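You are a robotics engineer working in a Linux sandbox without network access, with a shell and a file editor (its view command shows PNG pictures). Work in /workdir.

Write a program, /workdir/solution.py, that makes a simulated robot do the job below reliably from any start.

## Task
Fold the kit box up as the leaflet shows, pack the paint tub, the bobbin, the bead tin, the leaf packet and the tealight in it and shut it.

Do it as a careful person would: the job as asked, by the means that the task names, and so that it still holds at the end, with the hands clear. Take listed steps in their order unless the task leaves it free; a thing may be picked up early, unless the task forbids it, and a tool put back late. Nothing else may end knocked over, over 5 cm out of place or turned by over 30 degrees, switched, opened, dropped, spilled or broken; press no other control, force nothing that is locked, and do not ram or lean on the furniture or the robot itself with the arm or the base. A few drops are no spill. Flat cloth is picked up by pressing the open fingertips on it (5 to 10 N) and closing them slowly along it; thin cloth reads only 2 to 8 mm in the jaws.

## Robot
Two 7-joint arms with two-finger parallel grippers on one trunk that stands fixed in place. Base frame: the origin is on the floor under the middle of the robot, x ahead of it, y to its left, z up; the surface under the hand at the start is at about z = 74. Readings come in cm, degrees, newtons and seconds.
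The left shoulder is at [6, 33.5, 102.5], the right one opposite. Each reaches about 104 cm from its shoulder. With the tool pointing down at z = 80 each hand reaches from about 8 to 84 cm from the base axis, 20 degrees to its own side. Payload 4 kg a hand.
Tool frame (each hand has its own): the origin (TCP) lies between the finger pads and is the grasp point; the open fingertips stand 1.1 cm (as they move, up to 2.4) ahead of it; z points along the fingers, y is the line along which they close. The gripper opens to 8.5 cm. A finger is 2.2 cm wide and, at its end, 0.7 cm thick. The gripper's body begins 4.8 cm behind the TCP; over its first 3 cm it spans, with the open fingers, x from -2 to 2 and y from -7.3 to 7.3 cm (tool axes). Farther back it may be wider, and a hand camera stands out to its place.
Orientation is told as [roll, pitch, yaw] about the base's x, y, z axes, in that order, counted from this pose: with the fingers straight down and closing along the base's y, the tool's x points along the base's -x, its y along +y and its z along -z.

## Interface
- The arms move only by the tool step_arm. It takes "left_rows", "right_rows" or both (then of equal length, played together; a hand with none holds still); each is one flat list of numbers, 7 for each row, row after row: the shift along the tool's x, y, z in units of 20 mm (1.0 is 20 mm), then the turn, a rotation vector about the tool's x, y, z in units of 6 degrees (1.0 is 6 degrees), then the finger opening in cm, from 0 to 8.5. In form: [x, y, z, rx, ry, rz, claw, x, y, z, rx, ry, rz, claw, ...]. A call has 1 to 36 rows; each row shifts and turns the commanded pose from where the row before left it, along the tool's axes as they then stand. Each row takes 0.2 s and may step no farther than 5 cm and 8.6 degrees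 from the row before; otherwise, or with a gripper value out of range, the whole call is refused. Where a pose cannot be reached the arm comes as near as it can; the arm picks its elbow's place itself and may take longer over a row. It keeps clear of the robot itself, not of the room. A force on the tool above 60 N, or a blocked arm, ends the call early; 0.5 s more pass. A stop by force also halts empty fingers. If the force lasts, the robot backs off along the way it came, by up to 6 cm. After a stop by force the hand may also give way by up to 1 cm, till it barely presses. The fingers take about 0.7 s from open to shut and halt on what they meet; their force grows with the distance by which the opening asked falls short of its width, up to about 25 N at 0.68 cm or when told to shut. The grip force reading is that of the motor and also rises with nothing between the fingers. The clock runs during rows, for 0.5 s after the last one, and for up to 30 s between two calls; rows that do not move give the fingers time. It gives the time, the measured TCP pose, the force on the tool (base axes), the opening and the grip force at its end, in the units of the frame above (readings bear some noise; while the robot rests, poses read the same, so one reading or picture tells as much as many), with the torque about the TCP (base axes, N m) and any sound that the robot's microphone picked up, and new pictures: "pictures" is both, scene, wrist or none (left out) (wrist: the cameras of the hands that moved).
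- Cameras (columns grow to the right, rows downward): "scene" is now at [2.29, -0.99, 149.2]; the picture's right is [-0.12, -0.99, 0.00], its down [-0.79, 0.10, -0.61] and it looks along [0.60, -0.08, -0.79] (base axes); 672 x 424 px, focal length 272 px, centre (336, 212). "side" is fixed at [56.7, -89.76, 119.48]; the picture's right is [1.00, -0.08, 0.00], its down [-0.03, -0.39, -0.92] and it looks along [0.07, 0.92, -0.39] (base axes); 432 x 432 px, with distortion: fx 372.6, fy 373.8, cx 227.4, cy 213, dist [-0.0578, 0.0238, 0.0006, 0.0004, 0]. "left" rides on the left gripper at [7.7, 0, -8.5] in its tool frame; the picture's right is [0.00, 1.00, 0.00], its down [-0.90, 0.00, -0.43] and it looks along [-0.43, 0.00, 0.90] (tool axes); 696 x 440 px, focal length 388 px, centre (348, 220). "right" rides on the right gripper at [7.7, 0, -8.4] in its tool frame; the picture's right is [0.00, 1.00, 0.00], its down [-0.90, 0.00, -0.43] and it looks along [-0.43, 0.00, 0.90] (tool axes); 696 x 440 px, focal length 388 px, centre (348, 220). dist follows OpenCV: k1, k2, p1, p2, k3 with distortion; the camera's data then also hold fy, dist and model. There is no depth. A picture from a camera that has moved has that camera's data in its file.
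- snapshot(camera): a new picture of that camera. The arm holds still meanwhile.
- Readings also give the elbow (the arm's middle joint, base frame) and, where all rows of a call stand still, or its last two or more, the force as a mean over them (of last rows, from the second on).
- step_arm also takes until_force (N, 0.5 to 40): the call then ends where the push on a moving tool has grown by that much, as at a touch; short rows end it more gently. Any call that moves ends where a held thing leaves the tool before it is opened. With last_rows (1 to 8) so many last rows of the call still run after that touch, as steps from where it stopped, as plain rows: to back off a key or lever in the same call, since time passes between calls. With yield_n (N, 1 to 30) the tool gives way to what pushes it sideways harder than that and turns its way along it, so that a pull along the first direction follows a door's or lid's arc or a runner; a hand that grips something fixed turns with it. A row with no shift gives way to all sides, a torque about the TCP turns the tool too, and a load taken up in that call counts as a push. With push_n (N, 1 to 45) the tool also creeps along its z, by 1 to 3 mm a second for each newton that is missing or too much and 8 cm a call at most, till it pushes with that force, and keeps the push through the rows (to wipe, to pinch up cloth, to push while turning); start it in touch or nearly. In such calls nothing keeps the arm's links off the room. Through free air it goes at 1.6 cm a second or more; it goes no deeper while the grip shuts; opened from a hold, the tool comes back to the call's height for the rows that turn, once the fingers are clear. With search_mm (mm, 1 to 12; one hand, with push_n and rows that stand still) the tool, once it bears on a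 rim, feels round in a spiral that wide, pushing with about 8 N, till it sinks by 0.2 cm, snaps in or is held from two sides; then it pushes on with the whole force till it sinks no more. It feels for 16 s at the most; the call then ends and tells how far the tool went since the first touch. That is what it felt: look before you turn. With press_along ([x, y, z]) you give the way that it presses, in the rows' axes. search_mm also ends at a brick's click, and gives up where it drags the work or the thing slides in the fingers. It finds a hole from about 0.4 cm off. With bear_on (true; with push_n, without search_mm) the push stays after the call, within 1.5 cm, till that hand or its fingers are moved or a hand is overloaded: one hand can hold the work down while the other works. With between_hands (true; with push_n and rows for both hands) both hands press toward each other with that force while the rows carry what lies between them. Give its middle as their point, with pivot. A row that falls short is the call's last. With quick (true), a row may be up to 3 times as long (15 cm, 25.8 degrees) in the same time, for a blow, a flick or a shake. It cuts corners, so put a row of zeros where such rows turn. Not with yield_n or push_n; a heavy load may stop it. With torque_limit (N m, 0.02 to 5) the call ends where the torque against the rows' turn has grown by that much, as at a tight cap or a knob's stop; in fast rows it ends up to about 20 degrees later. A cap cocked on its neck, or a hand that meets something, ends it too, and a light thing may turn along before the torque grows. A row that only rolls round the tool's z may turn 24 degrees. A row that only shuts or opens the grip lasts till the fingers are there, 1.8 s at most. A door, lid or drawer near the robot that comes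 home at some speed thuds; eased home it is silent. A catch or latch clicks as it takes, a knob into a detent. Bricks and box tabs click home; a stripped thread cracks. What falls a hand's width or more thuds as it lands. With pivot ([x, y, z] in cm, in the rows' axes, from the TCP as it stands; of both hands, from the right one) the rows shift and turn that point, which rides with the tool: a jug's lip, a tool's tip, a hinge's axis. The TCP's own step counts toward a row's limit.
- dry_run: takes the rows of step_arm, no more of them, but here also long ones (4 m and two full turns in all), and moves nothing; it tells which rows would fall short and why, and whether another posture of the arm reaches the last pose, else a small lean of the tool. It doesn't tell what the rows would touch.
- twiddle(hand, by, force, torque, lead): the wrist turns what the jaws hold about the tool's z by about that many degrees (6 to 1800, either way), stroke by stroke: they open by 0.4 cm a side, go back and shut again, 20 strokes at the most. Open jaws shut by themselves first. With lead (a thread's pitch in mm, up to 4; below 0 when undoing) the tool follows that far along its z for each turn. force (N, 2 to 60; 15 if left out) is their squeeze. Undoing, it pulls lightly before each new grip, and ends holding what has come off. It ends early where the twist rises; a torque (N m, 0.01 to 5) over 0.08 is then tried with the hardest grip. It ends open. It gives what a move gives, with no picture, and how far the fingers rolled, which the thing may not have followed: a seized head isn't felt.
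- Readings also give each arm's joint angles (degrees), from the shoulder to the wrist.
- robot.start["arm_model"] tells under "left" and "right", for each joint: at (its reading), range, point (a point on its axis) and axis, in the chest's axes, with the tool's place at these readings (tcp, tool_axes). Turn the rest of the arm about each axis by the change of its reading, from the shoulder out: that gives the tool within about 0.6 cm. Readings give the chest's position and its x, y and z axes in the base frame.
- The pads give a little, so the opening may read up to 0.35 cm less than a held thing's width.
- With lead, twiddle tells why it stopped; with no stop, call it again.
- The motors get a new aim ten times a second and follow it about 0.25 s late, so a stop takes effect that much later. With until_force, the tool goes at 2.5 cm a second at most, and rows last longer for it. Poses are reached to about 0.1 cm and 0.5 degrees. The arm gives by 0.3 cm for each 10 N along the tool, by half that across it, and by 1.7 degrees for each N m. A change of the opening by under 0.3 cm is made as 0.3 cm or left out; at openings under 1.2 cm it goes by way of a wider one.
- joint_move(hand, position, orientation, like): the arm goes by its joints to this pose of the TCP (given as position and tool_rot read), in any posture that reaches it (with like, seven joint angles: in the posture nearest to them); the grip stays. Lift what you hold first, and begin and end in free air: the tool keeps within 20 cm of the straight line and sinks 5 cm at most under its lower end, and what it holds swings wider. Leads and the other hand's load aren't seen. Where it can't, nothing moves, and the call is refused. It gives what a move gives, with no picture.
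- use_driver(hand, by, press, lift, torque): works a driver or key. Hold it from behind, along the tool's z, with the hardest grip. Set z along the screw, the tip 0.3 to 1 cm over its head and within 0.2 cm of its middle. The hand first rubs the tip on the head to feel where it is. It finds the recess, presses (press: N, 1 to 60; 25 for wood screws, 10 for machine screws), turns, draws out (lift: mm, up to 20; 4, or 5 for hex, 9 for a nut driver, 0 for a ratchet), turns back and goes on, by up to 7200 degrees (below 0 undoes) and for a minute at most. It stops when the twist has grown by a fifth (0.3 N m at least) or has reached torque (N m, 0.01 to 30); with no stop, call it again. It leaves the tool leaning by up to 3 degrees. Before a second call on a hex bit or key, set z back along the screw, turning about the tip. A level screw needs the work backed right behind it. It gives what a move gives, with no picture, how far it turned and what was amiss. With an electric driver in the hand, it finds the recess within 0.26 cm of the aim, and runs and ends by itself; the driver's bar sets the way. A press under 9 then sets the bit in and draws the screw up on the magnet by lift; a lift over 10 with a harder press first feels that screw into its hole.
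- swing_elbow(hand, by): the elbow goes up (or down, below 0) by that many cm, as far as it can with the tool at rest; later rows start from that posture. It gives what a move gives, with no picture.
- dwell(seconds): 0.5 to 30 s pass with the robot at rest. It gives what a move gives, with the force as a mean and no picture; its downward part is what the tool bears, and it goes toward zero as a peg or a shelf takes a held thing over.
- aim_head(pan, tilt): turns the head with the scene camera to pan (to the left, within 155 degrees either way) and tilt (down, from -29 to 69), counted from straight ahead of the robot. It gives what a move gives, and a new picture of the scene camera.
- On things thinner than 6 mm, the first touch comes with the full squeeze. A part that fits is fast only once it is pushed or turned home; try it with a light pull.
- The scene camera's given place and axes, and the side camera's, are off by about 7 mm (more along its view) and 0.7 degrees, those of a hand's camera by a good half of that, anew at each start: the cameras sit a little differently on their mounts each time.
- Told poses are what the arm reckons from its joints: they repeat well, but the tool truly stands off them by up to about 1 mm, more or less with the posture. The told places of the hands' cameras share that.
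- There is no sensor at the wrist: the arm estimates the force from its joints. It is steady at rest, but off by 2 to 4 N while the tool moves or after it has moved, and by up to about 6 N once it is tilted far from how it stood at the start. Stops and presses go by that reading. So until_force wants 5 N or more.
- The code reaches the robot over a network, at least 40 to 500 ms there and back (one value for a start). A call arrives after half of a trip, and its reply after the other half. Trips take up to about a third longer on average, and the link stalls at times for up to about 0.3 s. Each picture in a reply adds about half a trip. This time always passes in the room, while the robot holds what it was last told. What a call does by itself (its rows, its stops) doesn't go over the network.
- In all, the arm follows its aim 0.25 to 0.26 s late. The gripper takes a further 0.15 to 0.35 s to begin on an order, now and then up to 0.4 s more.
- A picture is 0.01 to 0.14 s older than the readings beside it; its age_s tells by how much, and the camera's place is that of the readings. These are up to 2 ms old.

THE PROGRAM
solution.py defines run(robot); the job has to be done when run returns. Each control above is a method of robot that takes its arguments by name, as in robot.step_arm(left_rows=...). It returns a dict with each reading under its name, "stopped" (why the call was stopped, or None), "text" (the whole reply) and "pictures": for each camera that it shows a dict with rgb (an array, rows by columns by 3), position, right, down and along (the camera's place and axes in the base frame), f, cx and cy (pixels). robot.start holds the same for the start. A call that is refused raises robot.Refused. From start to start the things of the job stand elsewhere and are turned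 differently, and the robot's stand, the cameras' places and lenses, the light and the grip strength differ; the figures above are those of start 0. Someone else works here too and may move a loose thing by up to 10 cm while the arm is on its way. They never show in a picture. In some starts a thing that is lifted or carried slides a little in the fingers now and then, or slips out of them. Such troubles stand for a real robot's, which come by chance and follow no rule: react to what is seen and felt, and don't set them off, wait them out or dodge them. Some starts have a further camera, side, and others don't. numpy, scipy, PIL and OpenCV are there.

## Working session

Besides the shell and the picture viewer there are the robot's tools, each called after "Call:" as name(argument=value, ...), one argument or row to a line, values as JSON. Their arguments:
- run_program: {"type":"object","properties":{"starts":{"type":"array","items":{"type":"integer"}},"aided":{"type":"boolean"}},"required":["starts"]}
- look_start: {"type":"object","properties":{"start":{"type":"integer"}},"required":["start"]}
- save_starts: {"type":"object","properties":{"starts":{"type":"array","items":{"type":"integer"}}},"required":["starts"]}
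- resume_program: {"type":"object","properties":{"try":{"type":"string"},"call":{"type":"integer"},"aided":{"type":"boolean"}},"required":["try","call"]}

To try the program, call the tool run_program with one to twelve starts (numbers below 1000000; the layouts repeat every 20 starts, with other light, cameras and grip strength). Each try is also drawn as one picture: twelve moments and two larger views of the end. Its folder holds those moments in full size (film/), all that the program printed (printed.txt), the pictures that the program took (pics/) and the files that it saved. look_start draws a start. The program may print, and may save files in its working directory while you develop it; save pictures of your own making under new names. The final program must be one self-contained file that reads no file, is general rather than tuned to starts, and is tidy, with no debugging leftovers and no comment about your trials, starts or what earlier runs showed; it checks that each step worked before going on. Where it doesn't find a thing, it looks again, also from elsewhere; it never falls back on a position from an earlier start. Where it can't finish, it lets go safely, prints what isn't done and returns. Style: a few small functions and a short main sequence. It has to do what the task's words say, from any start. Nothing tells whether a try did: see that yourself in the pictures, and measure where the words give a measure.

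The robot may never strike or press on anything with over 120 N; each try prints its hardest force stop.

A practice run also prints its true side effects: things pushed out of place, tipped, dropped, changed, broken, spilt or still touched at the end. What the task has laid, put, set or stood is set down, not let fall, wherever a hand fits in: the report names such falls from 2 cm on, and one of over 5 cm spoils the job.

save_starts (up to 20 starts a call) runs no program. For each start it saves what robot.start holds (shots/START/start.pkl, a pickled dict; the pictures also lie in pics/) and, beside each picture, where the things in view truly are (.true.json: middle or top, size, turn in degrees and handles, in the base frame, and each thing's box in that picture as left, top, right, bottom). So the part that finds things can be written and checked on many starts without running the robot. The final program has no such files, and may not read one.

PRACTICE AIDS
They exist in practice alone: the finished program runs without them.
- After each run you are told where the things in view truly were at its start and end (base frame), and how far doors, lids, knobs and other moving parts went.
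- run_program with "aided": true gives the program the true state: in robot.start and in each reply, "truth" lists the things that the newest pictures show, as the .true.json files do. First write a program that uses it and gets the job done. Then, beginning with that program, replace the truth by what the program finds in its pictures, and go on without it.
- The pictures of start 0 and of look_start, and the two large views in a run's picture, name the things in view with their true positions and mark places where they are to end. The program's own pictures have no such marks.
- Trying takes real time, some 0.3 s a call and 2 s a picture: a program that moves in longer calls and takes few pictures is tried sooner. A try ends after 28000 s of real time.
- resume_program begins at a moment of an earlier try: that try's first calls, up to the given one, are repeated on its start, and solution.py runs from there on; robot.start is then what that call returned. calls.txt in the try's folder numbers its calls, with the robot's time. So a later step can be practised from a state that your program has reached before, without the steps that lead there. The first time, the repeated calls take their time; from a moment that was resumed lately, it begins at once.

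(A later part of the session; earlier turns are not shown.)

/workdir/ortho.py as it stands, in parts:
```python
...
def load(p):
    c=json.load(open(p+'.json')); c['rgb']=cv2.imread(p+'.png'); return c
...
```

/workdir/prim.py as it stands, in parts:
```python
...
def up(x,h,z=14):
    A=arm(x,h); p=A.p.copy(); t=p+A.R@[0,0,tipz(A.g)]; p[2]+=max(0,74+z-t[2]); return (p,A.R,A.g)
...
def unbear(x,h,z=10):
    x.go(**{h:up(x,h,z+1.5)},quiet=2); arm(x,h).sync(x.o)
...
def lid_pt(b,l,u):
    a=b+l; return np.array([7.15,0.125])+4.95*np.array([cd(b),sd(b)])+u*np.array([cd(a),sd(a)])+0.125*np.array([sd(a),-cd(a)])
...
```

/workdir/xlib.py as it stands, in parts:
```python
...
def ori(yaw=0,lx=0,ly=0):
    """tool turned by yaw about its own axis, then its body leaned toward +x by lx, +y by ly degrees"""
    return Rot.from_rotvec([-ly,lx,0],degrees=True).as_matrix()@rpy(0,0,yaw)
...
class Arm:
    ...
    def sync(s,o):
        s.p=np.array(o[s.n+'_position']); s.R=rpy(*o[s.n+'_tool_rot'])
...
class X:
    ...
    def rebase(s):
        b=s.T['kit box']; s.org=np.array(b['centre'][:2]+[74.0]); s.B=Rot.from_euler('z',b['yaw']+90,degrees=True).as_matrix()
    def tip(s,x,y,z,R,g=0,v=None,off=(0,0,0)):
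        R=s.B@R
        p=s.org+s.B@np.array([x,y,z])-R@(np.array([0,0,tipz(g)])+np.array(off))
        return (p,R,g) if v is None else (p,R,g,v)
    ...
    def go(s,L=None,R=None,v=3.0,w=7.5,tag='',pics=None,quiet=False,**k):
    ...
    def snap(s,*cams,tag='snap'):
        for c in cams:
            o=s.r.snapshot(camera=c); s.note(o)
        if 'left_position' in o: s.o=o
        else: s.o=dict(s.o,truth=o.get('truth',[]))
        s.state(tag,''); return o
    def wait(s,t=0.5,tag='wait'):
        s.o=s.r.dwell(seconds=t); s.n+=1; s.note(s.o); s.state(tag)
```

```bash
cd /workdir && for f in e13.py e14.py e17.py e18.py e19.py e24.py e27.py e28.py e29.py e30.py; do echo "#### $f"; cat $f; done; cat lg.sh last.sh mk.sh; ls runs | tail -5
```

```text
#### e13.py
def run(robot):
    x=X(robot); T=x.tip
    x.go(L=T(0,8,12,ori(0,0,25)),R=T(0,-18,12,ori()),quiet=True,pics='both')
    bear(x,'L',0,6,ori(0,0,25)); x.rebase()
    pry(x,'R',0,(0,-9.65),(0,-1),4.85); x.rebase(); fold3(x,'R',0,(0,-9.65),(0,-1),4.85,148,hold=4); nudge(x,'R',-1,80)
    x.go(R=T(0,-14,14,ori()),pics='wrist',tag='look')
    unbear(x,'L'); x.go(L=T(0,15,9,ori(0,0,7)),quiet=True); turn(x,'R',-270)
    bear(x,'R',0,-5,ori(-270,0,-20)); x.rebase()
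    pry(x,'L',0,(0,9.65),(0,1),4.85); x.rebase(); fold3(x,'L',0,(0,9.65),(0,1),4.85,148,hold=4); nudge(x,'L',1,80)
    x.rebase()
    ear2(x,'L',0,1,-1,80,-50); ear2(x,'L',0,1,1,80,-50); nudge(x,'L',1,95)
    unbear(x,'R'); x.go(R=T(0,-14,12,ori(-270)),L=T(0,10,14,ori()),quiet=True); turn(x,'R',0); turn(x,'L',270)
    bear(x,'L',0,5,ori(270,0,20)); x.rebase()
    ear2(x,'R',0,-1,-1,80,-50); ear2(x,'R',0,-1,1,80,-50); nudge(x,'R',-1,95)
    unbear(x,'L'); x.go(R=T(2,-10,20,ori(0,0,-20)),L=T(-10,10,20,ori(270)),quiet=True); turn(x,'L',0); turn(x,'R',-270); x.snap('side','scene')
#### e14.py
def run(robot):
    x=X(robot); T=x.tip; x.rebase(); Y=2; x.R.yaw=-270; x.L.yaw=0
    turn(x,'R',-180)
    bear(x,'R',4,-2.5,ori(-180,15,-22)); x.rebase()
    front_up(x,'L',Y)
    turn(x,'L',270); x.snap('side','left')
#### e17.py
def run(robot):
    x=X(robot); T=x.tip; x.rebase(); Y=1.5; x.R.yaw=-180; x.L.yaw=270
    roll4(x,'L',Y,270); x.wait(2); x.snap('left')
    x.L.sync(x.o);x.go(L=[(x.L.p,x.L.R,3)]*3,tag='open'); x.go(L=up(x,'L',15),pics='wrist',tag='up'); x.wait(2)
#### e18.py
def run(robot):
    x=X(robot); T=x.tip; x.rebase(); Y=1.5; x.R.yaw=-180; x.L.yaw=270; R=ori(270)
    x.go(L=[T(-6.3,Y,8,R),T(-6.3,Y,8,R),T(-6.3,Y,5.8,R)],quiet=True)
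    for z in (5.0,4.6,4.2,3.8): x.go(L=T(-6.3,Y,z,R),v=0.2,tag=f'z{z}')
    log(x.o['text'][-600:])
    x.go(L=T(-6.3,Y,12,R),pics='wrist',tag='up'); x.wait(3)
#### e19.py
def run(robot):
    x=X(robot); T=x.tip; x.rebase(); x.R.yaw=-180; x.L.yaw=270
    unbear(x,'R',12); x.go(R=T(8,-12,14,ori(-180)),quiet=True); turn(x,'R',0)
    drag(x,'L',270,-7.3)
    turn(x,'L',180)
    bear(x,'L',-1,2,ori(180,-15,22)); x.rebase()
    x.go(R=T(18,-5,16,ori(0)),pics='both',tag='look')
    back_up(x,'R',-3)
    x.snap('side')
#### e24.py
def run(robot):
    x=X(robot); T=x.tip; x.snap('scene'); x.rebase(); x.R.yaw=0; x.L.yaw=270
    x.go(R=T(10,-16,12,ori(0)),L=T(0,10,12,ori(270)),quiet=True); turn(x,'R',-270)
    bear(x,'R',0,-3,ori(-270,0,-20),25); x.rebase()
    ear3(x,'L',270,1,1,89,40)
    x.go(L=T(0,12,12,ori(270)),quiet=True); unbear(x,'R'); x.go(R=T(8,-14,12,ori(-270)),quiet=True)
    bear(x,'L',1.5,2,ori(270,-15,25),35); x.snap('scene'); x.rebase()
    ear3(x,'R',-270,-1,1,89,40)
    back_pry(x,'R',-270,-1); x.rebase()
    x.go(R=T(14,-20,12,ori(-270)),quiet=True); turn(x,'R',-90)
    back_push(x,'R',-90,-1); x.rebase()
    x.go(R=T(14,-22,14,ori(-90)),quiet=True); turn(x,'R',0)
    unbear(x,'L',16); R=ori(270,-5,25)
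    C=lambda b,r=11.5:T(7.15+r*cd(b)-0.5*sd(b),2,0.6+r*sd(b),R)
    x.go(L=[C(85),C(70)]+[C(b) for b in range(65,-1,-5)],v=1.5,tag='rock',pics='scene')
    x.go(L=[C(0)]*4,push_n=35,bear_on=True,press_along=list(R.T@[0,0,-1.]),tag='bear',pics='both'); x.L.sync(x.o)
    log([(t['centre'],t.get('pivot'),t.get('axis')) for t in x.o['truth'] if t['name'] in('kit box','kit box lid','kit box back wall')])
#### e27.py
def run(robot):
    x=X(robot); T=x.tip; x.rebase(); x.R.yaw=-270; x.L.yaw=270
    x.go(R=T(-6,-10,12,ori(-270)),quiet=True); turn(x,'R',0); unbear(x,'L')
    bear(x,'L',18,1.5,ori(270,0,25),35,0); x.snap('scene'); x.rebase()
    tip_tray(x,'R',-1); lid_base(x); log(x.org,x.B[0])
    x.go(R=[T(0,-12,22,ori(0)),T(22,-12,22,ori(0)),T(28,-4,14,ori(0))],pics='both',tag='look')
    flap_up(x,'R',0,(25.4,0),(1,0),4.0,172)
    x.go(R=T(22,-12,14,ori(0)),quiet=True); turn(x,'R',-270); x.snap('right'); lid_base(x)
    flap_up(x,'R',-270,(19,-9.2),(0,-1),4.1,158)
    bear(x,'R',18,-4,ori(-270,0,-20),35,0); unbear(x,'L'); x.go(L=T(19,12,12,ori(270)),pics='both',tag='look'); lid_base(x)
    flap_up(x,'L',270,(19,9.2),(0,1),4.1,158)
    x.go(L=T(16,14,18,ori(270,0,10)),pics='both',tag='look')
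#### e28.py
def run(robot):
    x=X(robot,[46,-18,74]); T=x.tip; lid_base(x); x.R.yaw=0; x.L.yaw=270
    flap_up(x,'R',0,(25.4,0),(1,0),4.0,172)
    x.go(R=T(22,-12,14,ori(0)),quiet=True); turn(x,'R',-270); x.snap('right'); lid_base(x)
    flap_up(x,'R',-270,(19,-9.2),(0,-1),4.1,158)
    bear(x,'R',18,-4,ori(-270,0,-20),35,0); unbear(x,'L'); x.go(L=T(19,12,12,ori(270)),pics='both',tag='look'); lid_base(x)
    flap_up(x,'L',270,(19,9.2),(0,1),4.1,158)
    x.go(L=T(16,14,18,ori(270,0,10)),pics='both',tag='look')
#### e29.py
def run(robot):
    x=X(robot,[46,-18,74]); T=x.tip; lid_base(x); x.R.yaw=-270; x.L.yaw=270
    C=lambda a,r=3.25:T(19,9.2+r*cd(a)+0.125*sd(a),0.125+r*sd(a)-0.125*cd(a),ori(270,0,15),0,None,(-1.1,0,0))
    x.go(L=[C(a) for a in range(125,161,5)]+[C(160)]*15,v=0.5,tag='over')
    x.go(L=[C(a) for a in range(150,79,-10)]+[T(19,13,8,ori(270,0,15)),T(10,18,22,ori(270,0,15))],v=1.5,tag='release'); turn(x,'L',90)
    unbear(x,'R',12); x.go(R=T(22,-18,16,ori(-270)),quiet=True); turn(x,'R',-180); x.snap('scene')
    P=lambda t,g,**k:pinch_pose(x,t,g,1,90,**k)
    x.go(L=[P(38,7,lift=9),P(38,7),P(38,0),P(38,0)],v=2,tag='pinch',pics='scene')
    x.go(L=[P(t,0) for t in range(35,-1,-5)],v=1.5,w=4,tag='flat',pics='scene')
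    x.go(L=[P(0,4),P(0,4),P(0,4,lift=8)],v=2,tag='free',pics='both'); x.rebase()
    x.go(L=T(-8,9,12,ori(90,0,25)),quiet=True); turn(x,'L',0); R=ori(0,0,25)
    x.go(L=[T(-7.9,5,8,R),T(-7.9,5,5.9,R)],quiet=True)
    x.go(L=[T(-7.9,5,5.6,R)]*4,push_n=12,bear_on=True,press_along=list(R.T@[0,0,-1.]),tag='bear'); x.L.sync(x.o)
    shut(x,'R',-180,-3)
    unbear(x,'L',16); x.snap('scene','side'); x.wait(5)
#### e30.py
def run(robot):
    x=X(robot); T=x.tip; x.rebase(); x.R.yaw=-180; x.L.yaw=0; R=ori(-180); Y=-3
    for c in ((-1.75,8.1),(-1.3,8.0),(-0.9,7.9),(-0.5,7.7),(-0.6,7.0),(-0.9,6.3),(-1.3,5.7),(-1.8,5.3),(-2.2,5.0),(-2.5,4.6),(-2.7,4.2)):
        x.go(R=T(c[0],Y,c[1],R),v=0.2,until_force=25,tag=str(c),pics='wrist')
    x.go(R=up(x,'R',7),v=0.3,tag='up',pics='both'); x.go(R=up(x,'R',20),v=1,tag='up',pics='both'); x.wait(3)
    unbear(x,'L',16); x.snap('scene','side'); x.wait(10)
#!/bin/bash
d=$(ls -d runs/*|tail -1); date +%T; grep -v seen $d/log.txt | sed 's/box(0.0,0.0,0.[12]) y-\?[01] //; s/L([^|]*R(/R(/' | cut -c1-${1:-190}; echo $d $(tail -1 $d/calls.txt)
#!/bin/bash
# montage of the last try's pictures after the start ones: last.sh [dir] [max]
d=${1:-$(ls -d runs/* | tail -1)}
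python3 - "$d" "${2:-6}" <<'PY'
import sys,glob
from PIL import Image
fs=sorted(f for f in glob.glob(sys.argv[1]+'/pics/*.png') if '/000_' not in f)[-int(sys.argv[2]):]
W=Image.new('RGB',(696*2,440*((len(fs)+1)//2)))
for i,f in enumerate(fs): W.paste(Image.open(f),((i%2)*696,(i//2)*440))
W.save('v/a.png'); print([f.split('/')[-1] for f in fs])
PY
#!/bin/bash
cat xlib.py "$@" > solution.py; python3 -m py_compile solution.py
047_start9
048_start9
049_start9
050_start9
051_start9
```

```bash
cd /workdir && cat runs/049_start9/log.txt | cut -c1-220; echo; cat runs/050_start9/log.txt | cut -c1-220; echo; cat runs/051_start9/log.txt | cut -c1-220
```

```text
z0=-0.03 r0=4.12
[pry] #4 R(29.19,0.06,3.10) e(0.4,0.0,0.6) F(9.8,2.8,3.7) | LS=89 RS=89 LBE=92 RBE=93 BW=40 FL=52 box(1.8,-0.2,4.8) y-2 tilt40  
[off] #5 R(31.01,-0.06,2.64) F(0.6,0.3,-1.8) | FL=22 box(1.8,-0.2,4.8) y-2 tilt40  
[fold] #7 R(26.74,-0.14,3.26) F(4.4,0.9,-1.7) | FL=89 box(1.8,-0.2,4.8) y-2 tilt40  
[over] #8 R(23.80,-0.30,1.88) e(0.4,-0.4,1.2) F(2.8,-4.3,14.2) | FL=150 box(1.8,-0.2,4.8) y-2 tilt40  
[wait] #9 L(18.18,1.53,0.51) F(-6.8,8.1,34.4) R(23.76,-0.35,1.72) e(0.3,-0.4,1.0) F(1.7,-4.9,10.9) | FL=153 box(1.8,-0.2,4.8) y-2 tilt40  
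[release] #10 R(27.98,-0.01,6.98) F(1.1,-0.3,-0.8) | FL=88 box(1.8,-0.2,4.8) y-2 tilt40  
[snap] #12 |  box(1.8,-0.2,4.8) y-2 tilt40  
z0=-0.02 r0=4.12
[pry] #16 R(19.01,-13.46,2.74) e(-0.0,-0.9,0.2) F(-1.4,-9.9,3.4) | RW=42 box(1.8,-0.2,4.8) y-2 tilt40  
[off] #17 R(18.99,-14.90,2.56) F(0.0,0.2,-1.1) | RW=16 box(1.8,-0.2,4.8) y-2 tilt40  
[fold] #19 R(18.99,-10.62,3.30) F(2.2,-2.6,-2.6) | RW=88 box(1.8,-0.2,4.8) y-2 tilt40  
[over] #20 R(18.99,-7.50,1.59) F(1.7,-2.4,0.8) | RW=156 box(1.8,-0.2,4.8) y-2 tilt40  
[wait] #21 L(18.19,1.50,0.50) F(-7.0,7.4,33.8) R(18.99,-7.46,1.57) F(1.9,-2.1,0.6) |  box(1.8,-0.2,4.8) y-2 tilt40  
[release] #22 R(19.00,-11.85,7.15) F(-0.2,1.0,-1.3) | RW=90 box(1.8,-0.2,4.8) y-2 tilt40  
[bear] #24 R(17.96,-3.99,0.58) e(-0.0,-0.0,0.3) F(-11.7,-2.3,34.8) |  box(1.8,-0.2,4.8) y-2 tilt40  
[look] #26 L(19.03,11.98,11.93) F(0.5,-1.4,0.7) |  box(1.8,-0.2,4.8) y-2 tilt40  
z0=-0.16 r0=4.09
[pry] #30 L(19.14,13.35,2.60) e(0.2,0.9,0.2) F(-2.8,10.7,3.5) | LW=43 box(1.8,0.0,4.8) y-2 tilt40  
[off] #31 L(18.98,14.82,2.67) F(0.5,-1.6,0.5) | LW=17 box(1.8,0.0,4.8) y-2 tilt40  
[fold] #33 L(19.02,10.62,3.32) F(-1.4,2.6,-0.5) | LW=87 box(1.8,0.0,4.8) y-2 tilt40  
[over] #34 L(18.98,8.55,2.80) e(0.0,1.2,1.3) F(-0.4,3.1,1.8) | LW=123 box(1.8,0.0,4.8) y-2 tilt40  ['left hand out of reach, approached as far as the arm can: row 8 (row 8: joint 4 at its end (1 is at the shoulder); shor

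[over] #1 L(18.89,7.10,1.15) F(2.2,-0.2,3.8) | LS=89 RS=89 LBE=92 RBE=93 WT=87 BW=40 LW=157 RW=90 FL=88 box(1.7,0.0,4.8) y-2 tilt40  
[release] #2 L(9.95,17.84,22.03) F(1.2,-1.2,-0.5) | LW=89 box(1.7,0.0,4.8) y-2 tilt40  
[snap] #6 | FW=89 box(1.7,0.0,4.8) y-2 tilt40  
[pinch] #7 L(-2.26,2.78,10.62) F(1.1,-0.2,-2.8) g0.96 | WT=88 BW=38 box(1.8,0.0,5.0) y-2 tilt39  
[flat] #8 L(-6.82,2.76,2.64) F(0.2,-1.4,-0.8) g0.96 |  box(-0.0,0.0,0.8) y-2  
[free] #9 L(-6.84,7.96,8.81) F(-0.3,-0.8,-1.0) g4.04 | LFE=90 WT=87 IW=92 BW=37 box(-0.1,-0.1,0.1) y-2  
[bear] #13 L(-7.90,4.78,5.05) e(-0.0,-0.2,-0.6) F(-1.7,3.6,11.7) |  box(0.0,0.0,0.1) y-2  
[a85] #15 R(10.44,-2.93,16.21) F(2.6,-0.7,-2.2) | LID=5 box(0.0,0.0,0.2) y-2  
[l55] #16 R(0.84,-2.96,12.88) F(2.1,-0.3,0.1) | LID=43 box(0.0,0.0,0.2) y-2  
[l65] #17 R(-0.46,-2.96,11.35) F(2.9,0.4,0.8) | LID=54 box(0.0,0.0,0.2) y-2  
[l72] #18 R(-1.11,-2.95,10.12) F(1.8,0.5,0.2) | LID=62 box(0.0,0.0,0.1) y-2  
[l79] #19 R(-1.67,-2.94,8.90) F(1.1,0.7,0.6) | LID=69 FL=92 box(0.0,0.0,0.1) y-2  
[l86] #20 R(-1.59,-2.94,8.37) e(0.5,0.0,0.9) F(4.2,-1.4,17.3) | LID=74 FL=89 box(0.0,0.0,0.1) y-2  
[l92] #21 R(-1.41,-2.93,8.27) e(0.8,0.0,1.9) F(3.6,-4.1,37.6) | WT=90 IW=89 LID=77 FL=86 box(0.0,0.0,0.1) y-2  
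[b85] #22 R(-1.30,-2.88,8.28) e(1.3,0.1,3.3) F(-0.3,0.0,1.2) | WT=94 IW=85 box(0.0,-0.1,0.1) y-2 stopped in row 7 (right hand): the force on the tool passed its limit  ['stops so far: 1, the hardest at 63 N']
[b88] #23 R(-1.20,-2.88,8.24) e(1.6,0.0,3.4) F(1.5,-0.8,3.2) | WT=95 IW=84 FL=88 box(0.0,-0.1,0.1) y-2 stopped in row 19 (right hand): the force on the tool passed its limit ['stops so far: 2, the hardest at 63 N']
[b90] #24 R(-1.03,-2.88,8.20) e(1.9,0.0,3.6) F(1.8,-0.5,3.9) | LID=76 box(-0.1,-0.1,0.1) y-2 stopped in row 19 (right hand): the force on the tool passed its limit ['stops so far: 3, the hardest at 63 N']
[b92] #25 R(-0.92,-2.94,8.15) e(2.2,-0.0,3.9) F(0.4,0.1,4.7) | FL=89 box(-0.1,-0.1,0.1) y-2 stopped in row 19 (right hand): the force on the tool passed its limit ['stops so far: 4, the hardest at 64 N']
[up] #26 R(-0.96,-2.95,13.95) F(-0.1,0.0,-0.4) | LID=59 FL=88 box(-0.1,-0.1,0.2) y-2  ['stops so far: 4, the hardest at 64 N']
[wait] #27 L(-7.81,4.72,5.07) F(-1.5,0.0,2.6) R(-0.98,-2.95,13.93) F(-0.5,0.2,0.2) |  box(-0.1,-0.1,0.2) y-2  ['stops so far: 4, the hardest at 64 N']
[snap] #28 | RBE=89 box(-0.1,-0.1,0.2) y-2  ['stops so far: 4, the hardest at 64 N']
[wait] #29 L(-7.75,4.69,17.48) F(0.6,0.2,-0.3) R(-0.98,-2.95,13.93) F(-0.4,0.2,0.2) |  box(-0.1,-0.1,0.2) y-2  ['stops so far: 4, the hardest at 64 N']

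[(-1.75, 8.1)] #1 R(-1.66,-2.94,8.39) e(0.1,0.1,0.3) F(0.1,-0.8,6.0) | LS=89 RS=89 RBE=93 FW=89 WT=87 LID=72 LW=89 RW=90 FL=92 box(0.0,0.0,0.1) y-2  
[(-1.3, 8.0)] #2 R(-1.34,-2.95,8.31) e(-0.0,0.1,0.3) F(-0.5,1.6,6.4) | RBE=89 LID=77 FL=86 box(0.0,0.0,0.1) y-2  
[(-0.9, 7.9)] #3 R(-0.93,-2.96,8.16) e(-0.0,0.0,0.3) F(-1.0,0.4,7.7) |  box(0.0,0.0,0.1) y-2  
[(-0.5, 7.7)] #4 R(-0.62,-2.95,8.10) e(-0.1,0.1,0.4) F(-2.4,-0.7,8.7) | BW=86 box(0.0,0.0,0.1) y-2  
[(-0.6, 7.0)] #5 R(-0.60,-2.94,8.05) e(0.0,0.1,1.0) F(-4.2,-1.1,22.6) |  box(0.0,0.0,0.1) y-2  
[(-0.9, 6.3)] #6 R(-0.61,-2.94,8.02) e(0.3,0.0,1.7) F(-2.9,-3.3,34.0) | WT=90 box(0.0,0.0,0.1) y-2  
[(-1.3, 5.7)] #7 R(-0.62,-2.94,8.01) e(0.7,0.0,2.3) F(0.3,-5.7,45.1) | WT=92 box(0.0,0.0,0.1) y-2  
[(-1.8, 5.3)] #8 R(-0.61,-2.94,7.96) e(1.1,0.0,2.7) F(6.1,-5.8,50.1) | WT=94 box(0.0,0.0,0.1) y-2  
[(-2.2, 5.0)] #9 R(-0.62,-2.94,7.96) e(1.5,0.0,3.0) F(10.6,-7.0,54.5) |  box(0.0,0.0,0.1) y-2  
[(-2.5, 4.6)] #10 R(-0.49,-2.93,8.02) e(1.9,-0.0,3.4) F(1.4,-0.5,0.0) | BW=87 LID=75 FL=88 box(0.0,0.0,0.2) y-2 stopped in row 3 (right hand): the force on the tool passed its limit  ['stops so far: 1, the hardest at 62 
[(-2.7, 4.2)] #11 R(-0.50,-2.97,8.00) e(2.1,-0.1,3.8) F(-0.3,-0.9,1.1) |  box(-0.1,-0.1,0.2) y-2 stopped in row 10 (right hand): the force on the tool changed by as mu ['stops so far: 1, the hardest at 62 N']
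[up] #12 R(-0.53,-2.94,8.03) F(0.9,1.3,0.7) |  box(-0.1,-0.1,0.2) y-2  ['stops so far: 1, the hardest at 62 N']
[up] #13 R(-0.56,-3.01,19.96) F(0.2,0.0,-1.8) | RFE=90 LBE=89 IW=84 LID=44 box(-0.1,-0.1,0.2) y-2  ['stops so far: 1, the hardest at 62 N']
[wait] #14 L(-7.86,4.74,5.10) F(-0.6,-0.4,0.9) R(-0.56,-2.99,19.94) F(0.3,0.0,-1.6) |  box(-0.1,-0.1,0.2) y-2  ['stops so far: 1, the hardest at 62 N']
[snap] #15 |  box(-0.1,-0.1,0.2) y-2  ['stops so far: 1, the hardest at 62 N']
[wait] #16 L(-7.81,4.74,17.48) F(0.3,-0.6,-2.2) R(-0.56,-3.00,19.93) F(0.2,0.0,-1.6) |  box(-0.1,-0.1,0.2) y-2  ['stops so far: 1, the hardest at 62 N']
```

```bash
cd /workdir && ls v pics start0/pics shots/9 shots/9/* | head -80; cat start0/pics/000_scene.true.json 2>/dev/null | head -c 100; python3 -c "
import json,glob
f=glob.glob('shots/9/**/*scene.true.json',recursive=True)[0]
for t in json.load(open(f)) if isinstance(json.load(open(f)),list) else json.load(open(f))['things']: print(t)
" | cut -c1-420
```

```text
shots/9/start.pkl

pics:

shots/9:
pics
start.pkl

shots/9/pics:
000_left.json
000_left.png
000_left.true.json
000_right.json
000_right.png
000_right.true.json
000_scene.json
000_scene.png
000_scene.true.json
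000_side.json
000_side.png
000_side.true.json

start0/pics:
000_left.json
000_left.png
000_right.json
000_right.png
000_scene.json
000_scene.png
000_side.json
000_side.png

v:
a.png
o010.png
o012.png
o013.png
scenes0.png
scenes1.png
{'name': 'kit box', 'centre': [52.5, -18.0, 74.1], 'size': [19.3, 14.3, 0.3], 'yaw': -90.0, 'tilt': 0, 'foot_top_z': [74.0, 74.3], 'box': [339, 184, 419, 233]}
{'name': 'paint tub', 'centre': [61.0, 16.0, 76.4], 'size': [3.6, 3.6, 3.0], 'yaw': -90.0, 'tilt': 0, 'foot_top_z': [74.9, 77.9], 'box': [241, 177, 256, 194]}
{'name': 'kit box inside', 'top': [52.7, -18.0, 74.3], 'size': [16.6, 10.6], 'yaw': -90.0}
{'name': 'bobbin', 'centre': [61.0, 6.0, 76.1], 'size': [4.0, 4.0, 2.4], 'yaw': -90.0, 'tilt': 0, 'foot_top_z': [74.9, 77.3], 'box': [278, 176, 294, 193]}
{'name': 'bead tin', 'centre': [53.5, 11.0, 76.0], 'size': [4.6, 4.6, 2.2], 'yaw': -90.0, 'tilt': 0, 'foot_top_z': [74.9, 77.1], 'box': [257, 199, 276, 218]}
{'name': 'leaf packet', 'centre': [46.0, 16.0, 75.9], 'size': [5.6, 3.6, 2.0], 'yaw': -90.0, 'tilt': 0, 'foot_top_z': [74.9, 76.9], 'box': [233, 226, 259, 244]}
{'name': 'tealight', 'centre': [46.0, 5.5, 76.4], 'size': [3.8, 3.8, 3.0], 'yaw': -90.0, 'tilt': 0, 'foot_top_z': [74.9, 77.9], 'box': [281, 223, 297, 240]}
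{'name': 'kit box right side', 'centre': [52.5, -30.1, 74.1], 'moves': 'turns', 'axis': [-1.0, 0.0, 0.0], 'pivot': [52.5, -27.7, 74.1], 'now': 0.0, 'shut_open': [90.0, 0.0], 'box': [407, 183, 437, 226]}
{'name': 'kit box right front ear', 'centre': [42.8, -30.1, 74.1], 'handles': [[40.5, -29.7, 74.1]], 'moves': 'turns', 'axis': [0.0, 1.0, 0.0], 'pivot': [45.7, -30.2, 74.1], 'now': -0.0, 'shut_open': [90.0, 0.0], 'box': [419, 224, 440, 246]}
{'name': 'goods work board', 'centre': [53.5, 11.0, 74.4], 'size': [20.0, 24.0, 0.9], 'yaw': -90.0, 'tilt': 0, 'foot_top_z': [74.0, 74.9], 'box': [225, 174, 308, 256]}
{'name': 'kit box front wall', 'centre': [42.9, -18.0, 74.1], 'moves': 'turns', 'axis': [0.0, 1.0, 0.0], 'pivot': [45.4, -18.0, 74.1], 'now': -0.0, 'shut_open': [90.0, 0.0], 'box': [344, 227, 424, 251]}
{'name': 'kit box wall top', 'centre': [40.1, -18.0, 74.1], 'moves': 'turns', 'axis': [0.0, 1.0, 0.0], 'pivot': [40.5, -18.0, 74.1], 'now': -0.0, 'shut_open': [90.0, 0.0], 'box': [348, 244, 423, 252]}
{'name': 'kit box inner wall', 'centre': [37.4, -18.0, 74.1], 'handles': [[35.8, -18.0, 74.1]], 'moves': 'turns', 'axis': [0.0, 1.0, 0.0], 'pivot': [39.8, -18.0, 74.1], 'now': -0.0, 'shut_open': [90.0, 0.0], 'box': [348, 246, 426, 270]}
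{'name': 'kit box right back ear', 'centre': [62.1, -30.1, 74.1], 'handles': [[64.2, -29.7, 74.1]], 'moves': 'turns', 'axis': [0.0, -1.0, 0.0], 'pivot': [59.4, -30.2, 74.1], 'now': 0.0, 'shut_open': [90.0, 0.0], 'box': [404, 169, 423, 185]}
{'name': 'kit box back wall', 'centre': [62.2, -18.0, 74.1], 'moves': 'turns', 'axis': [0.0, -1.0, 0.0], 'pivot': [59.7, -18.0, 74.1], 'now': -0.0, 'shut_open': [90.0, 0.0], 'box': [337, 170, 406, 189]}
{'name': 'kit box left side', 'centre': [52.5, -5.9, 74.1], 'moves': 'turns', 'axis': [1.0, 0.0, 0.0], 'pivot': [52.5, -8.3, 74.1], 'now': 0.0, 'shut_open': [90.0, 0.0], 'box': [321, 189, 344, 234]}
```

View /workdir/start0/pics/000_scene.png

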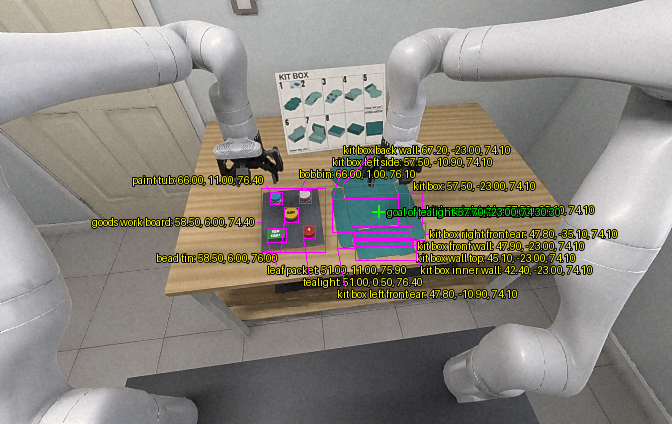

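```bash
cd /workdir && tail -32 runs/050_start9/calls.txt | cut -c1-140
cat > e31.py <<'E'
def run(robot):
    x=X(robot); T=x.tip; x.snap('scene'); x.rebase(); x.R.yaw=-180; x.L.yaw=0; R=ori(0,0,25)
    x.go(L=[T(-7.15,5,8,R),T(-7.15,5,5.9,R)],quiet=True)
    x.go(L=[T(-7.15,5,5.6,R)]*4,push_n=12,bear_on=True,press_along=list(R.T@[0,0,-1.]),tag='bear'); x.L.sync(x.o)
    R=ori(-180); off=(-round(R[0,0])*1.1,0,0); Y=-3
    Q=lambda c,v=None:x.tip(c[0],Y,c[1],R,0,v,off)
    def C(b,l,d=0):
        if b+l<90: return Q(lid_pt(b,l,13.4)-[0,2.1])
        return Q(lid_pt(b,l,11.3)-[0,d])
    x.go(R=[Q((24.5,20)),C(22,0)],quiet=True)
    x.go(R=[C(b,max(0,(b-45)/3)) for b in range(25,77,3)]+[C(min(82,78+(l-15)/3),l) for l in range(15,66,5)],v=1,tag='l65',pics='scene')
    for b,l in ((82,72),(84,76),(86,78),(88,80)):
        x.go(R=C(b,l),v=0.4,tag=f'l{l}',pics='both')
        if abs(x.o['right_contact_force'][2])>15: return
    unbear(x,'L',9); x.go(L=T(-12,10,12,ori(0,0,25)),pics='both',tag='away')
    for b,l,d in ((89,84,0),(90,87,0),(90,90,0),(90,90,0.4),(90,90,0.8),(90,90,1.2)):
        x.go(R=C(b,l,d),v=0.3,tag=f'l{l}',pics='scene')
        if abs(x.o['right_contact_force'][2])>25: break
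    x.go(R=up(x,'R',14),v=0.5,tag='up',pics='both'); x.wait(5); x.snap('scene','side','left')
E
./mk.sh prim.py e31.py
```

```text
179 491.2 s step_arm
180 496.9 s step_arm
181 500.1 s step_arm
182 502.7 s step_arm
183 504.5 s step_arm
184 506.6 s step_arm
185 506.9 s snapshot
186 512.0 s step_arm
187 516.0 s step_arm
188 518.1 s step_arm
189 519.8 s step_arm
190 521.9 s step_arm
191 523.5 s step_arm
192 525.0 s step_arm
193 528.3 s step_arm
194 534.9 s step_arm
195 538.5 s step_arm
196 540.2 s step_arm
197 541.6 s step_arm
198 543.4 s step_arm
199 544.8 s step_arm
200 546.5 s step_arm
201 548.7 s step_arm
202 553.3 s step_arm
203 557.8 s step_arm
204 562.4 s step_arm
205 564.5 s step_arm
206 568.6 s dwell
207 570.6 s step_arm
208 570.9 s snapshot
209 571.4 s snapshot
210 577.3 s dwell
```

Call:
resume_program(
  try="runs/050_start9",
  call=190,
  aided=true,
)

```text
start 9: the program ran to its end; ended at 571 s after 23 calls; force stops 0; side effects: kit box flap is still touched; picture: runs/052_start9/film.png
truly, at the start (base frame, cm): kit box middle [52.5, -18.0, 74.1], turned -90.0 degrees; paint tub middle [61.0, 16.0, 76.4], turned -90.0 degrees; kit box inside top [52.7, -18.0, 74.3], turned -90.0 degrees; bobbin middle [61.0, 6.0, 76.1], turned -90.0 degrees; bead tin middle [53.5, 11.0, 76.0], turned -90.0 degrees; leaf packet middle [46.0, 16.0, 75.9], turned -90.0 degrees; tealight middle [46.0, 5.5, 76.4], turned -90.0 degrees; kit box right side middle [52.5, -30.1, 74.1], turned to 0.0 degrees (shut 90.0, open 0.0); kit box right front ear middle [42.8, -30.1, 74.1], turned to -0.0 degrees (shut 90.0, open 0.0); goods work board middle [53.5, 11.0, 74.4], turned -90.0 degrees; kit box front wall middle [42.9, -18.0, 74.1], turned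 to -0.0 degrees (shut 90.0, open 0.0); kit box wall top middle [40.1, -18.0, 74.1], turned to -0.0 degrees (shut 90.0, open 0.0); kit box inner wall middle [37.4, -18.0, 74.1], turned to -0.0 degrees (shut 90.0, open 0.0); kit box right back ear middle [62.1, -30.1, 74.1], turned to 0.0 degrees (shut 90.0, open 0.0); kit box back wall middle [62.2, -18.0, 74.1], turned to -0.0 degrees (shut 90.0, open 0.0); kit box left side middle [52.5, -5.9, 74.1], turned to 0.0 degrees (shut 90.0, open 0.0)
truly, at the end (base frame, cm): kit box middle [45.9, -18.4, 74.1], turned -93.0 degrees; paint tub middle [61.0, 16.0, 76.4], turned -90.0 degrees; kit box inside top [46.1, -18.4, 74.3], turned -93.0 degrees; bobbin middle [61.0, 6.0, 76.1], turned -90.0 degrees; bead tin middle [53.5, 11.0, 76.0], turned -90.0 degrees; leaf packet middle [46.0, 16.0, 75.9], turned -90.0 degrees; tealight middle [46.0, 5.5, 76.4], turned -90.0 degrees; kit box lid flap middle [42.9, -18.2, 86.5], turned to 87.8 degrees (shut 90.0, open 0.0); kit box lid middle [49.2, -18.5, 83.5], turned to 59.0 degrees (shut 90.0, open 0.0); kit box right lid wing middle [47.3, -27.6, 82.3], turned to 89.9 degrees (shut 90.0, open 0.0); kit box wall top middle [39.1, -18.0, 79.1], turned to 87.0 degrees (shut 90.0, open 0.0); kit box inner wall middle [39.5, -18.1, 76.7], turned to 92.1 degrees (shut 90.0, open 0.0); kit box front wall middle [38.7, -18.0, 76.6], turned to 89.4 degrees (shut 90.0, open 0.0); kit box left lid wing middle [48.1, -9.2, 82.3], turned to 89.1 degrees (shut 90.0, open 0.0); kit box right side middle [45.5, -28.0, 76.6], turned to 89.7 degrees (shut 90.0, open 0.0); kit box left side middle [46.4, -8.7, 76.6], turned to 89.6 degrees (shut 90.0, open 0.0)
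truly, parts that move: kit box right side turns from 90 (shut) to 0 (open) degrees: 0 at the start, 0 to 89.7 on the way, 89.7 at the end; kit box right front ear turns from 90 (shut) to 0 (open) degrees: -0 at the start, -0 to -0 on the way, -0 at the end; kit box front wall turns from 90 (shut) to 0 (open) degrees: -0 at the start, -0 to 89.8 on the way, 89.4 at the end; kit box wall top turns from 90 (shut) to 0 (open) degrees: -0 at the start, -0 to 88.3 on the way, 87 at the end; kit box inner wall turns from 90 (shut) to 0 (open) degrees: -0 at the start, -0 to 92.1 on the way, 92.1 at the end; kit box right back ear turns from 90 (shut) to 0 (open) degrees: 0 at the start, 0 to 93.2 on the way, 93.1 at the end; kit box back wall turns from 90 (shut) to 0 (open) degrees: -0 at the start, -0 to 90.6 on the way, 88.9 at the end; kit box left side turns from 90 (shut) to 0 (open) degrees: 0 at the start, 0 to 89.6 on the way, 89.6 at the end
```

```bash
cd /workdir && ./lg.sh; ./last.sh "" 6
```

```text
08:38:12
[snap] #0 | LS=89 RS=89 LBE=92 FW=89 WT=87 BW=37 RW=90 FL=88 box(0.0,0.0,0.1) y-2  
[bear] #2 L(-7.12,4.96,5.05) e(0.0,-0.0,-0.6) F(-1.3,3.4,11.6) | RBE=93 box(0.0,0.0,0.1) y-2  
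[l65] #5 R(-0.44,-3.05,11.32) F(1.6,0.7,1.3) | LID=54 LW=89 FL=98 box(-0.1,0.0,0.1) y-2  
[l72] #6 R(-1.06,-2.96,10.13) F(1.0,-0.8,-0.1) | BW=91 LID=61 FL=100 box(-0.1,0.0,0.1) y-2  
[l76] #7 R(-1.78,-2.97,8.99) F(2.0,-0.4,0.0) | LID=68 FL=103 box(-0.1,0.0,0.1) y-2  
[l78] #8 R(-2.14,-3.00,8.29) F(0.8,0.1,1.6) | LID=73 box(-0.1,0.0,0.1) y-2  
[l80] #9 R(-2.51,-2.96,7.58) F(1.1,0.4,0.3) | LID=77 box(0.0,-0.1,0.1) y-2  
[away] #11 L(-11.91,10.03,11.96) F(0.6,-1.5,-0.5) | IW=92 FL=98 box(-0.1,-0.1,0.1) y-2  
[l84] #12 R(-2.76,-2.94,6.58) F(1.7,1.5,1.2) | LID=82 FL=96 box(-0.1,-0.1,0.1) y-3  
[l87] #13 R(-2.90,-3.00,5.81) F(0.1,0.6,-0.3) | LID=86 FL=94 box(-0.2,-0.1,0.1) y-3  
[l90] #14 R(-2.90,-3.00,5.20) F(1.3,-0.2,-0.8) | LID=89 FL=91 box(-0.2,-0.1,0.1) y-3  
[l90] #15 R(-2.89,-2.99,4.85) F(0.3,-0.7,0.6) | LID=92 FL=89 box(-0.2,-0.1,0.1) y-3  
[l90] #16 R(-2.86,-3.01,4.71) e(0.2,-0.0,0.3) F(0.0,-1.2,5.2) | LID=93 FL=87 box(-0.2,-0.1,0.1) y-3  
[l90] #17 R(-2.76,-2.99,4.66) e(0.3,0.0,0.7) F(-0.8,-1.9,14.4) | BW=89 LID=94 FL=86 box(-0.2,-0.1,0.1) y-3  
[up] #18 R(-2.93,-3.00,13.97) F(0.7,0.0,-0.7) | LID=59 FL=88 box(-0.2,-0.1,0.1) y-3  
[wait] #19 R(-2.95,-3.00,13.96) F(0.6,0.1,-0.3) |  box(-0.2,-0.1,0.1) y-3  
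[snap] #19 |  box(-0.2,-0.1,0.1) y-3  
runs/052_start9 213 571.0 s snapshot
['263_scene.png', '264_right.png', '264_scene.png', '266_scene.png', '267_side.png', '268_left.png']
```

View /workdir/v/a.png

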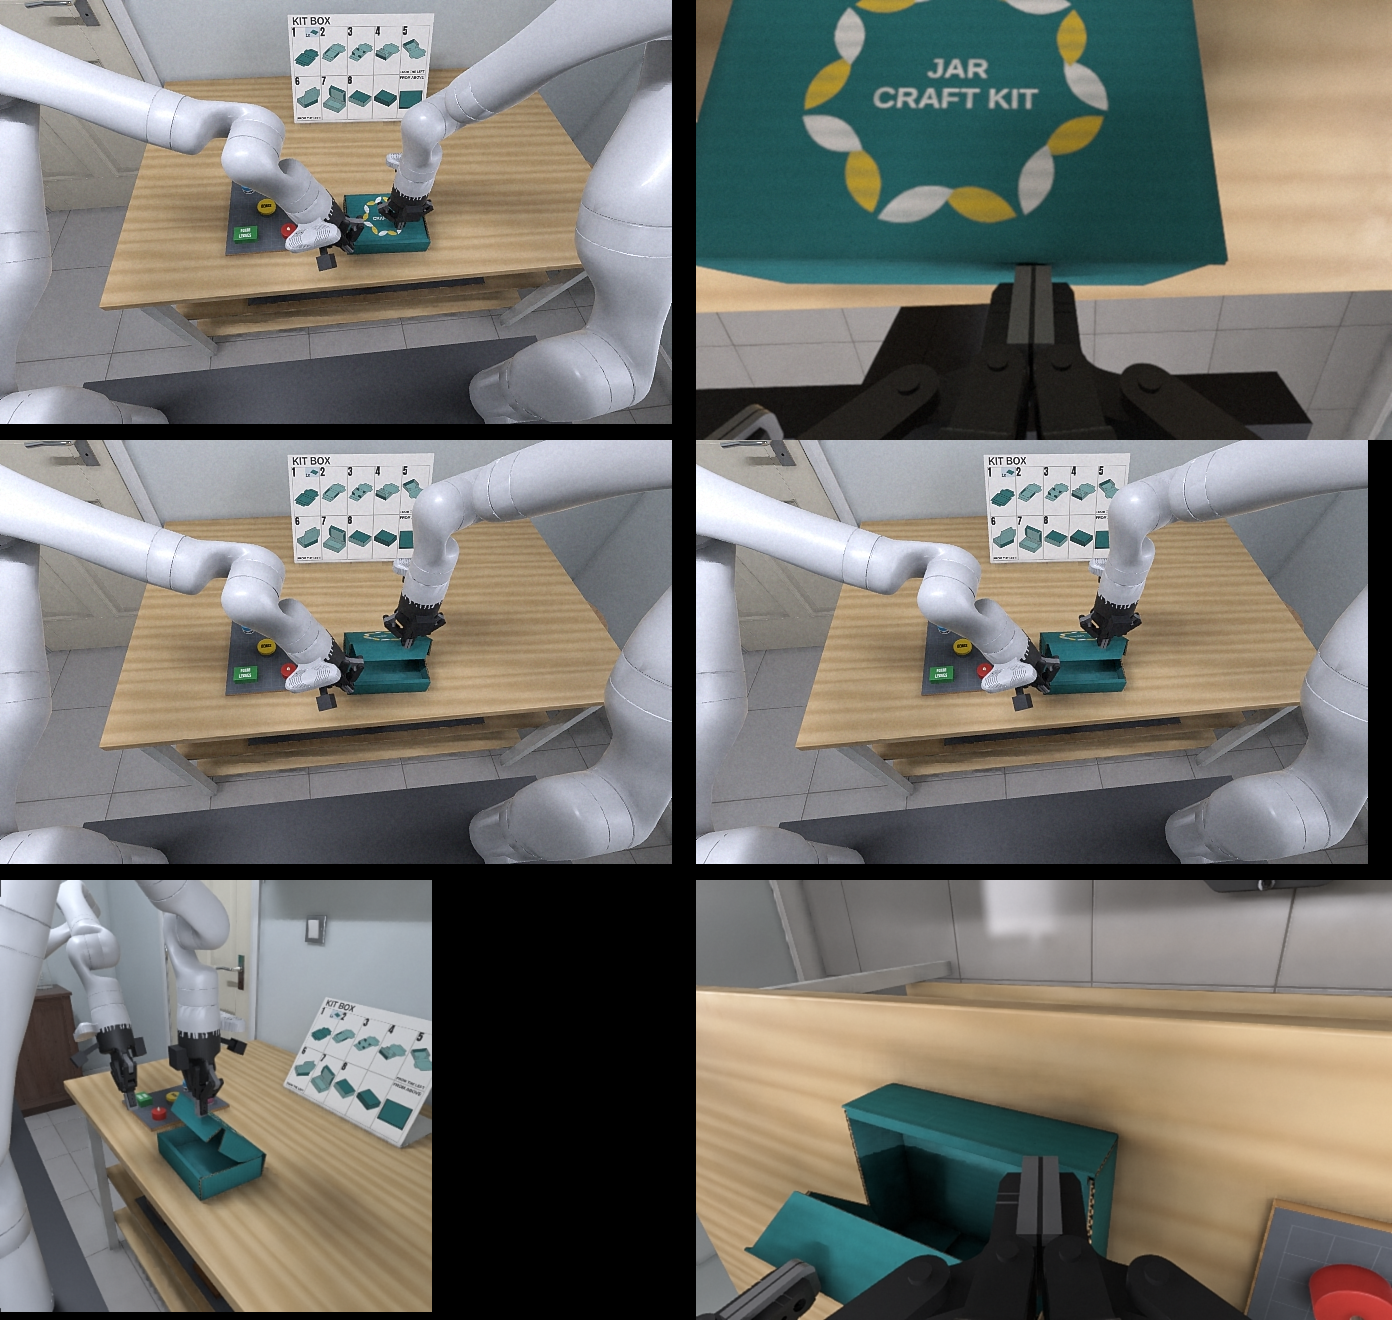

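```bash
cd /workdir
grep -h "out of reach" runs/*/log.txt | sed 's/.*\[.\(left\|right\) hand/\1/' | cut -c1-260; python3 - <<'E'
import json,glob
seen={}
for f in glob.glob('/workdir/shots/9/pics/*.true.json')+glob.glob('/workdir/shots/12/pics/*.true.json'):
    d=json.load(open(f)); d=d if isinstance(d,list) else d['things']
    for t in d:
        if 'lid' in t['name']: seen.setdefault((f.split('/')[3],t['name']),t)
for k,t in seen.items(): print(k[0],{a:b for a,b in t.items() if a!='box'})
E
python3 - <<'E'
import pickle
s=pickle.load(open('/workdir/shots/9/start.pkl','rb'))
print(s.keys()); print(s['arm_model'])
E
```

```text
left out of reach, approached as far as the arm can: row 4 (row 4: the arm would meet the robot's body; short by 0.6 cm and 3.0 degrees)"]
left hand out of reach, approached as far as the arm can: row 4 (row 4: the arm would meet the robot's body; short by 0.6 cm and 3.0 degrees)
left out of reach, approached as far as the arm can: row 6 (row 6: joint 7 at its end (1 is at the shoulder); short by 0.0 cm and 15.0 degrees)']
left out of reach, approached as far as the arm can: row 1 (row 1: the arm can't take that pose from this posture; short by 0.0 cm and 3.0 degrees)"]
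right out of reach, approached as far as the arm can: row 6 (row 6: joint 4 at its end (1 is at the shoulder); short by 1.3 cm and 0.0 degrees)']
right out of reach, approached as far as the arm can: row 6 (row 6: joint 4 at its end (1 is at the shoulder); short by 1.2 cm and 0.0 degrees)']
right out of reach, approached as far as the arm can: row 4 (row 4: joint 4 at its end (1 is at the shoulder); short by 0.8 cm and 0.0 degrees)']
right out of reach, approached as far as the arm can: row 4 (row 4: joint 4 at its end (1 is at the shoulder); short by 0.8 cm and 0.0 degrees)']
left out of reach, approached as far as the arm can: row 8 (row 8: joint 4 at its end (1 is at the shoulder); short by 0.5 cm and 0.0 degrees)']
12 {'name': 'kit box lid', 'centre': [61.3, -8.0, 74.1], 'moves': 'turns', 'axis': [0.0, -1.0, 0.0], 'pivot': [54.6, -8.0, 74.1], 'now': 0.0, 'shut_open': [90.0, 0.0]}
12 {'name': 'kit box right lid wing', 'centre': [61.6, -19.0, 74.1], 'handles': [[62.7, -20.5, 74.1]], 'moves': 'turns', 'axis': [-1.0, 0.0, 0.0], 'pivot': [61.3, -17.2, 74.1], 'now': 0.0, 'shut_open': [90.0, 0.0]}
12 {'name': 'kit box lid flap', 'centre': [69.9, -8.0, 74.1], 'handles': [[71.2, -8.0, 74.1]], 'moves': 'turns', 'axis': [0.0, -1.0, 0.0], 'pivot': [67.9, -8.0, 74.1], 'now': 0.0, 'shut_open': [90.0, 0.0]}
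12 {'name': 'kit box left lid wing', 'centre': [61.6, 3.1, 74.1], 'handles': [[62.7, 4.5, 74.1]], 'moves': 'turns', 'axis': [1.0, 0.0, 0.0], 'pivot': [61.3, 1.2, 74.1], 'now': 0.0, 'shut_open': [90.0, 0.0]}
dict_keys(['stopped', 'text', 't', 'left_position', 'left_tool_rot', 'left_contact_force', 'left_ft_torque', 'left_grip_width', 'left_finger_force', 'left_joint angles', 'left_elbow', 'right_position', 'right_tool_rot', 'right_contact_force', 'right_ft_torque', 'right_grip_width', 'right_finger_force', 'right_joint angles', 'right_elbow', 'chest position', 'chest axes', 'head pan, tilt', 'pictures', 'arm_model'])
{'left': {'at': [-10.79, 25.41, -35.28, 89.05, 15.16, 70.57, 152.82], 'range': [[-175.0, 175.0], [-126.0, 126.0], [-175.0, 175.0], [2.0, 145.0], [-175.0, 175.0], [-117.0, 117.0], [-175.0, 175.0]], 'point': [[6.0, 33.0, -12.84], [5.9, 33.53, 0.0], [14.65, 35.84, 19.0], [23.29, 36.96, 38.16], [40.55, 27.47, 31.33], [49.44, 22.92, 27.78], [49.37, 22.9, 11.04]], 'axis': [[0.0, 0.0, -1.0], [-0.1872, 0.9823, 0.0], [0.4215, 0.0803, 0.9032], [0.3597, 0.8996, -0.2478], [0.8393, -0.428, -0.3353], [0.4538, 0.8911, -0.0015], [-0.0032, -0.0001, -1.0]], 'slides': [False, False, False, False, False, False, False], 'tcp': [49.33, 22.9, -3.17], 'tool_axes': [[-1.0, -0.0033, 0.0032], [-0.0033, 1.0, -0.0001], [-0.0032, -0.0001, -1.0]]}, 'right': {'at': [-25.88, 27.04, -53.91, 90.76, 22.55, 73.79, 148.54], 'range': [[-175.0, 175.0], [-126.0, 126.0], [-175.0, 175.0], [2.0, 145.0], [-175.0, 175.0], [-117.0, 117.0], [-175.0, 175.0]], 'point': [[6.0, -33.0, -12.84], [5.77, -33.48, 0.0], [14.09, -38.23, 18.74], [22.45, -41.87, 37.71], [39.28, -30.9, 32.12], [47.95, -25.58, 29.16], [47.94, -25.58, 12.41]], 'axis': [[0.0, 0.0, 1.0], [0.4365, 0.8997, 0.0], [-0.409, 0.1985, -0.8907], [-0.3904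, 0.8441, 0.3674], [-0.8193, -0.5006, 0.2795], [-0.5216, 0.8532, -0.0009], [-0.0002, 0.0009, 1.0]], 'slides': [False, False, False, False, False, False, False], 'tcp': [47.94, -25.59, -1.79], 'tool_axes': [[-1.0, 0.0004, -0.0002], [0.0004, 1.0, -0.0009], [0.0002, -0.0009, -1.0]]}}
```

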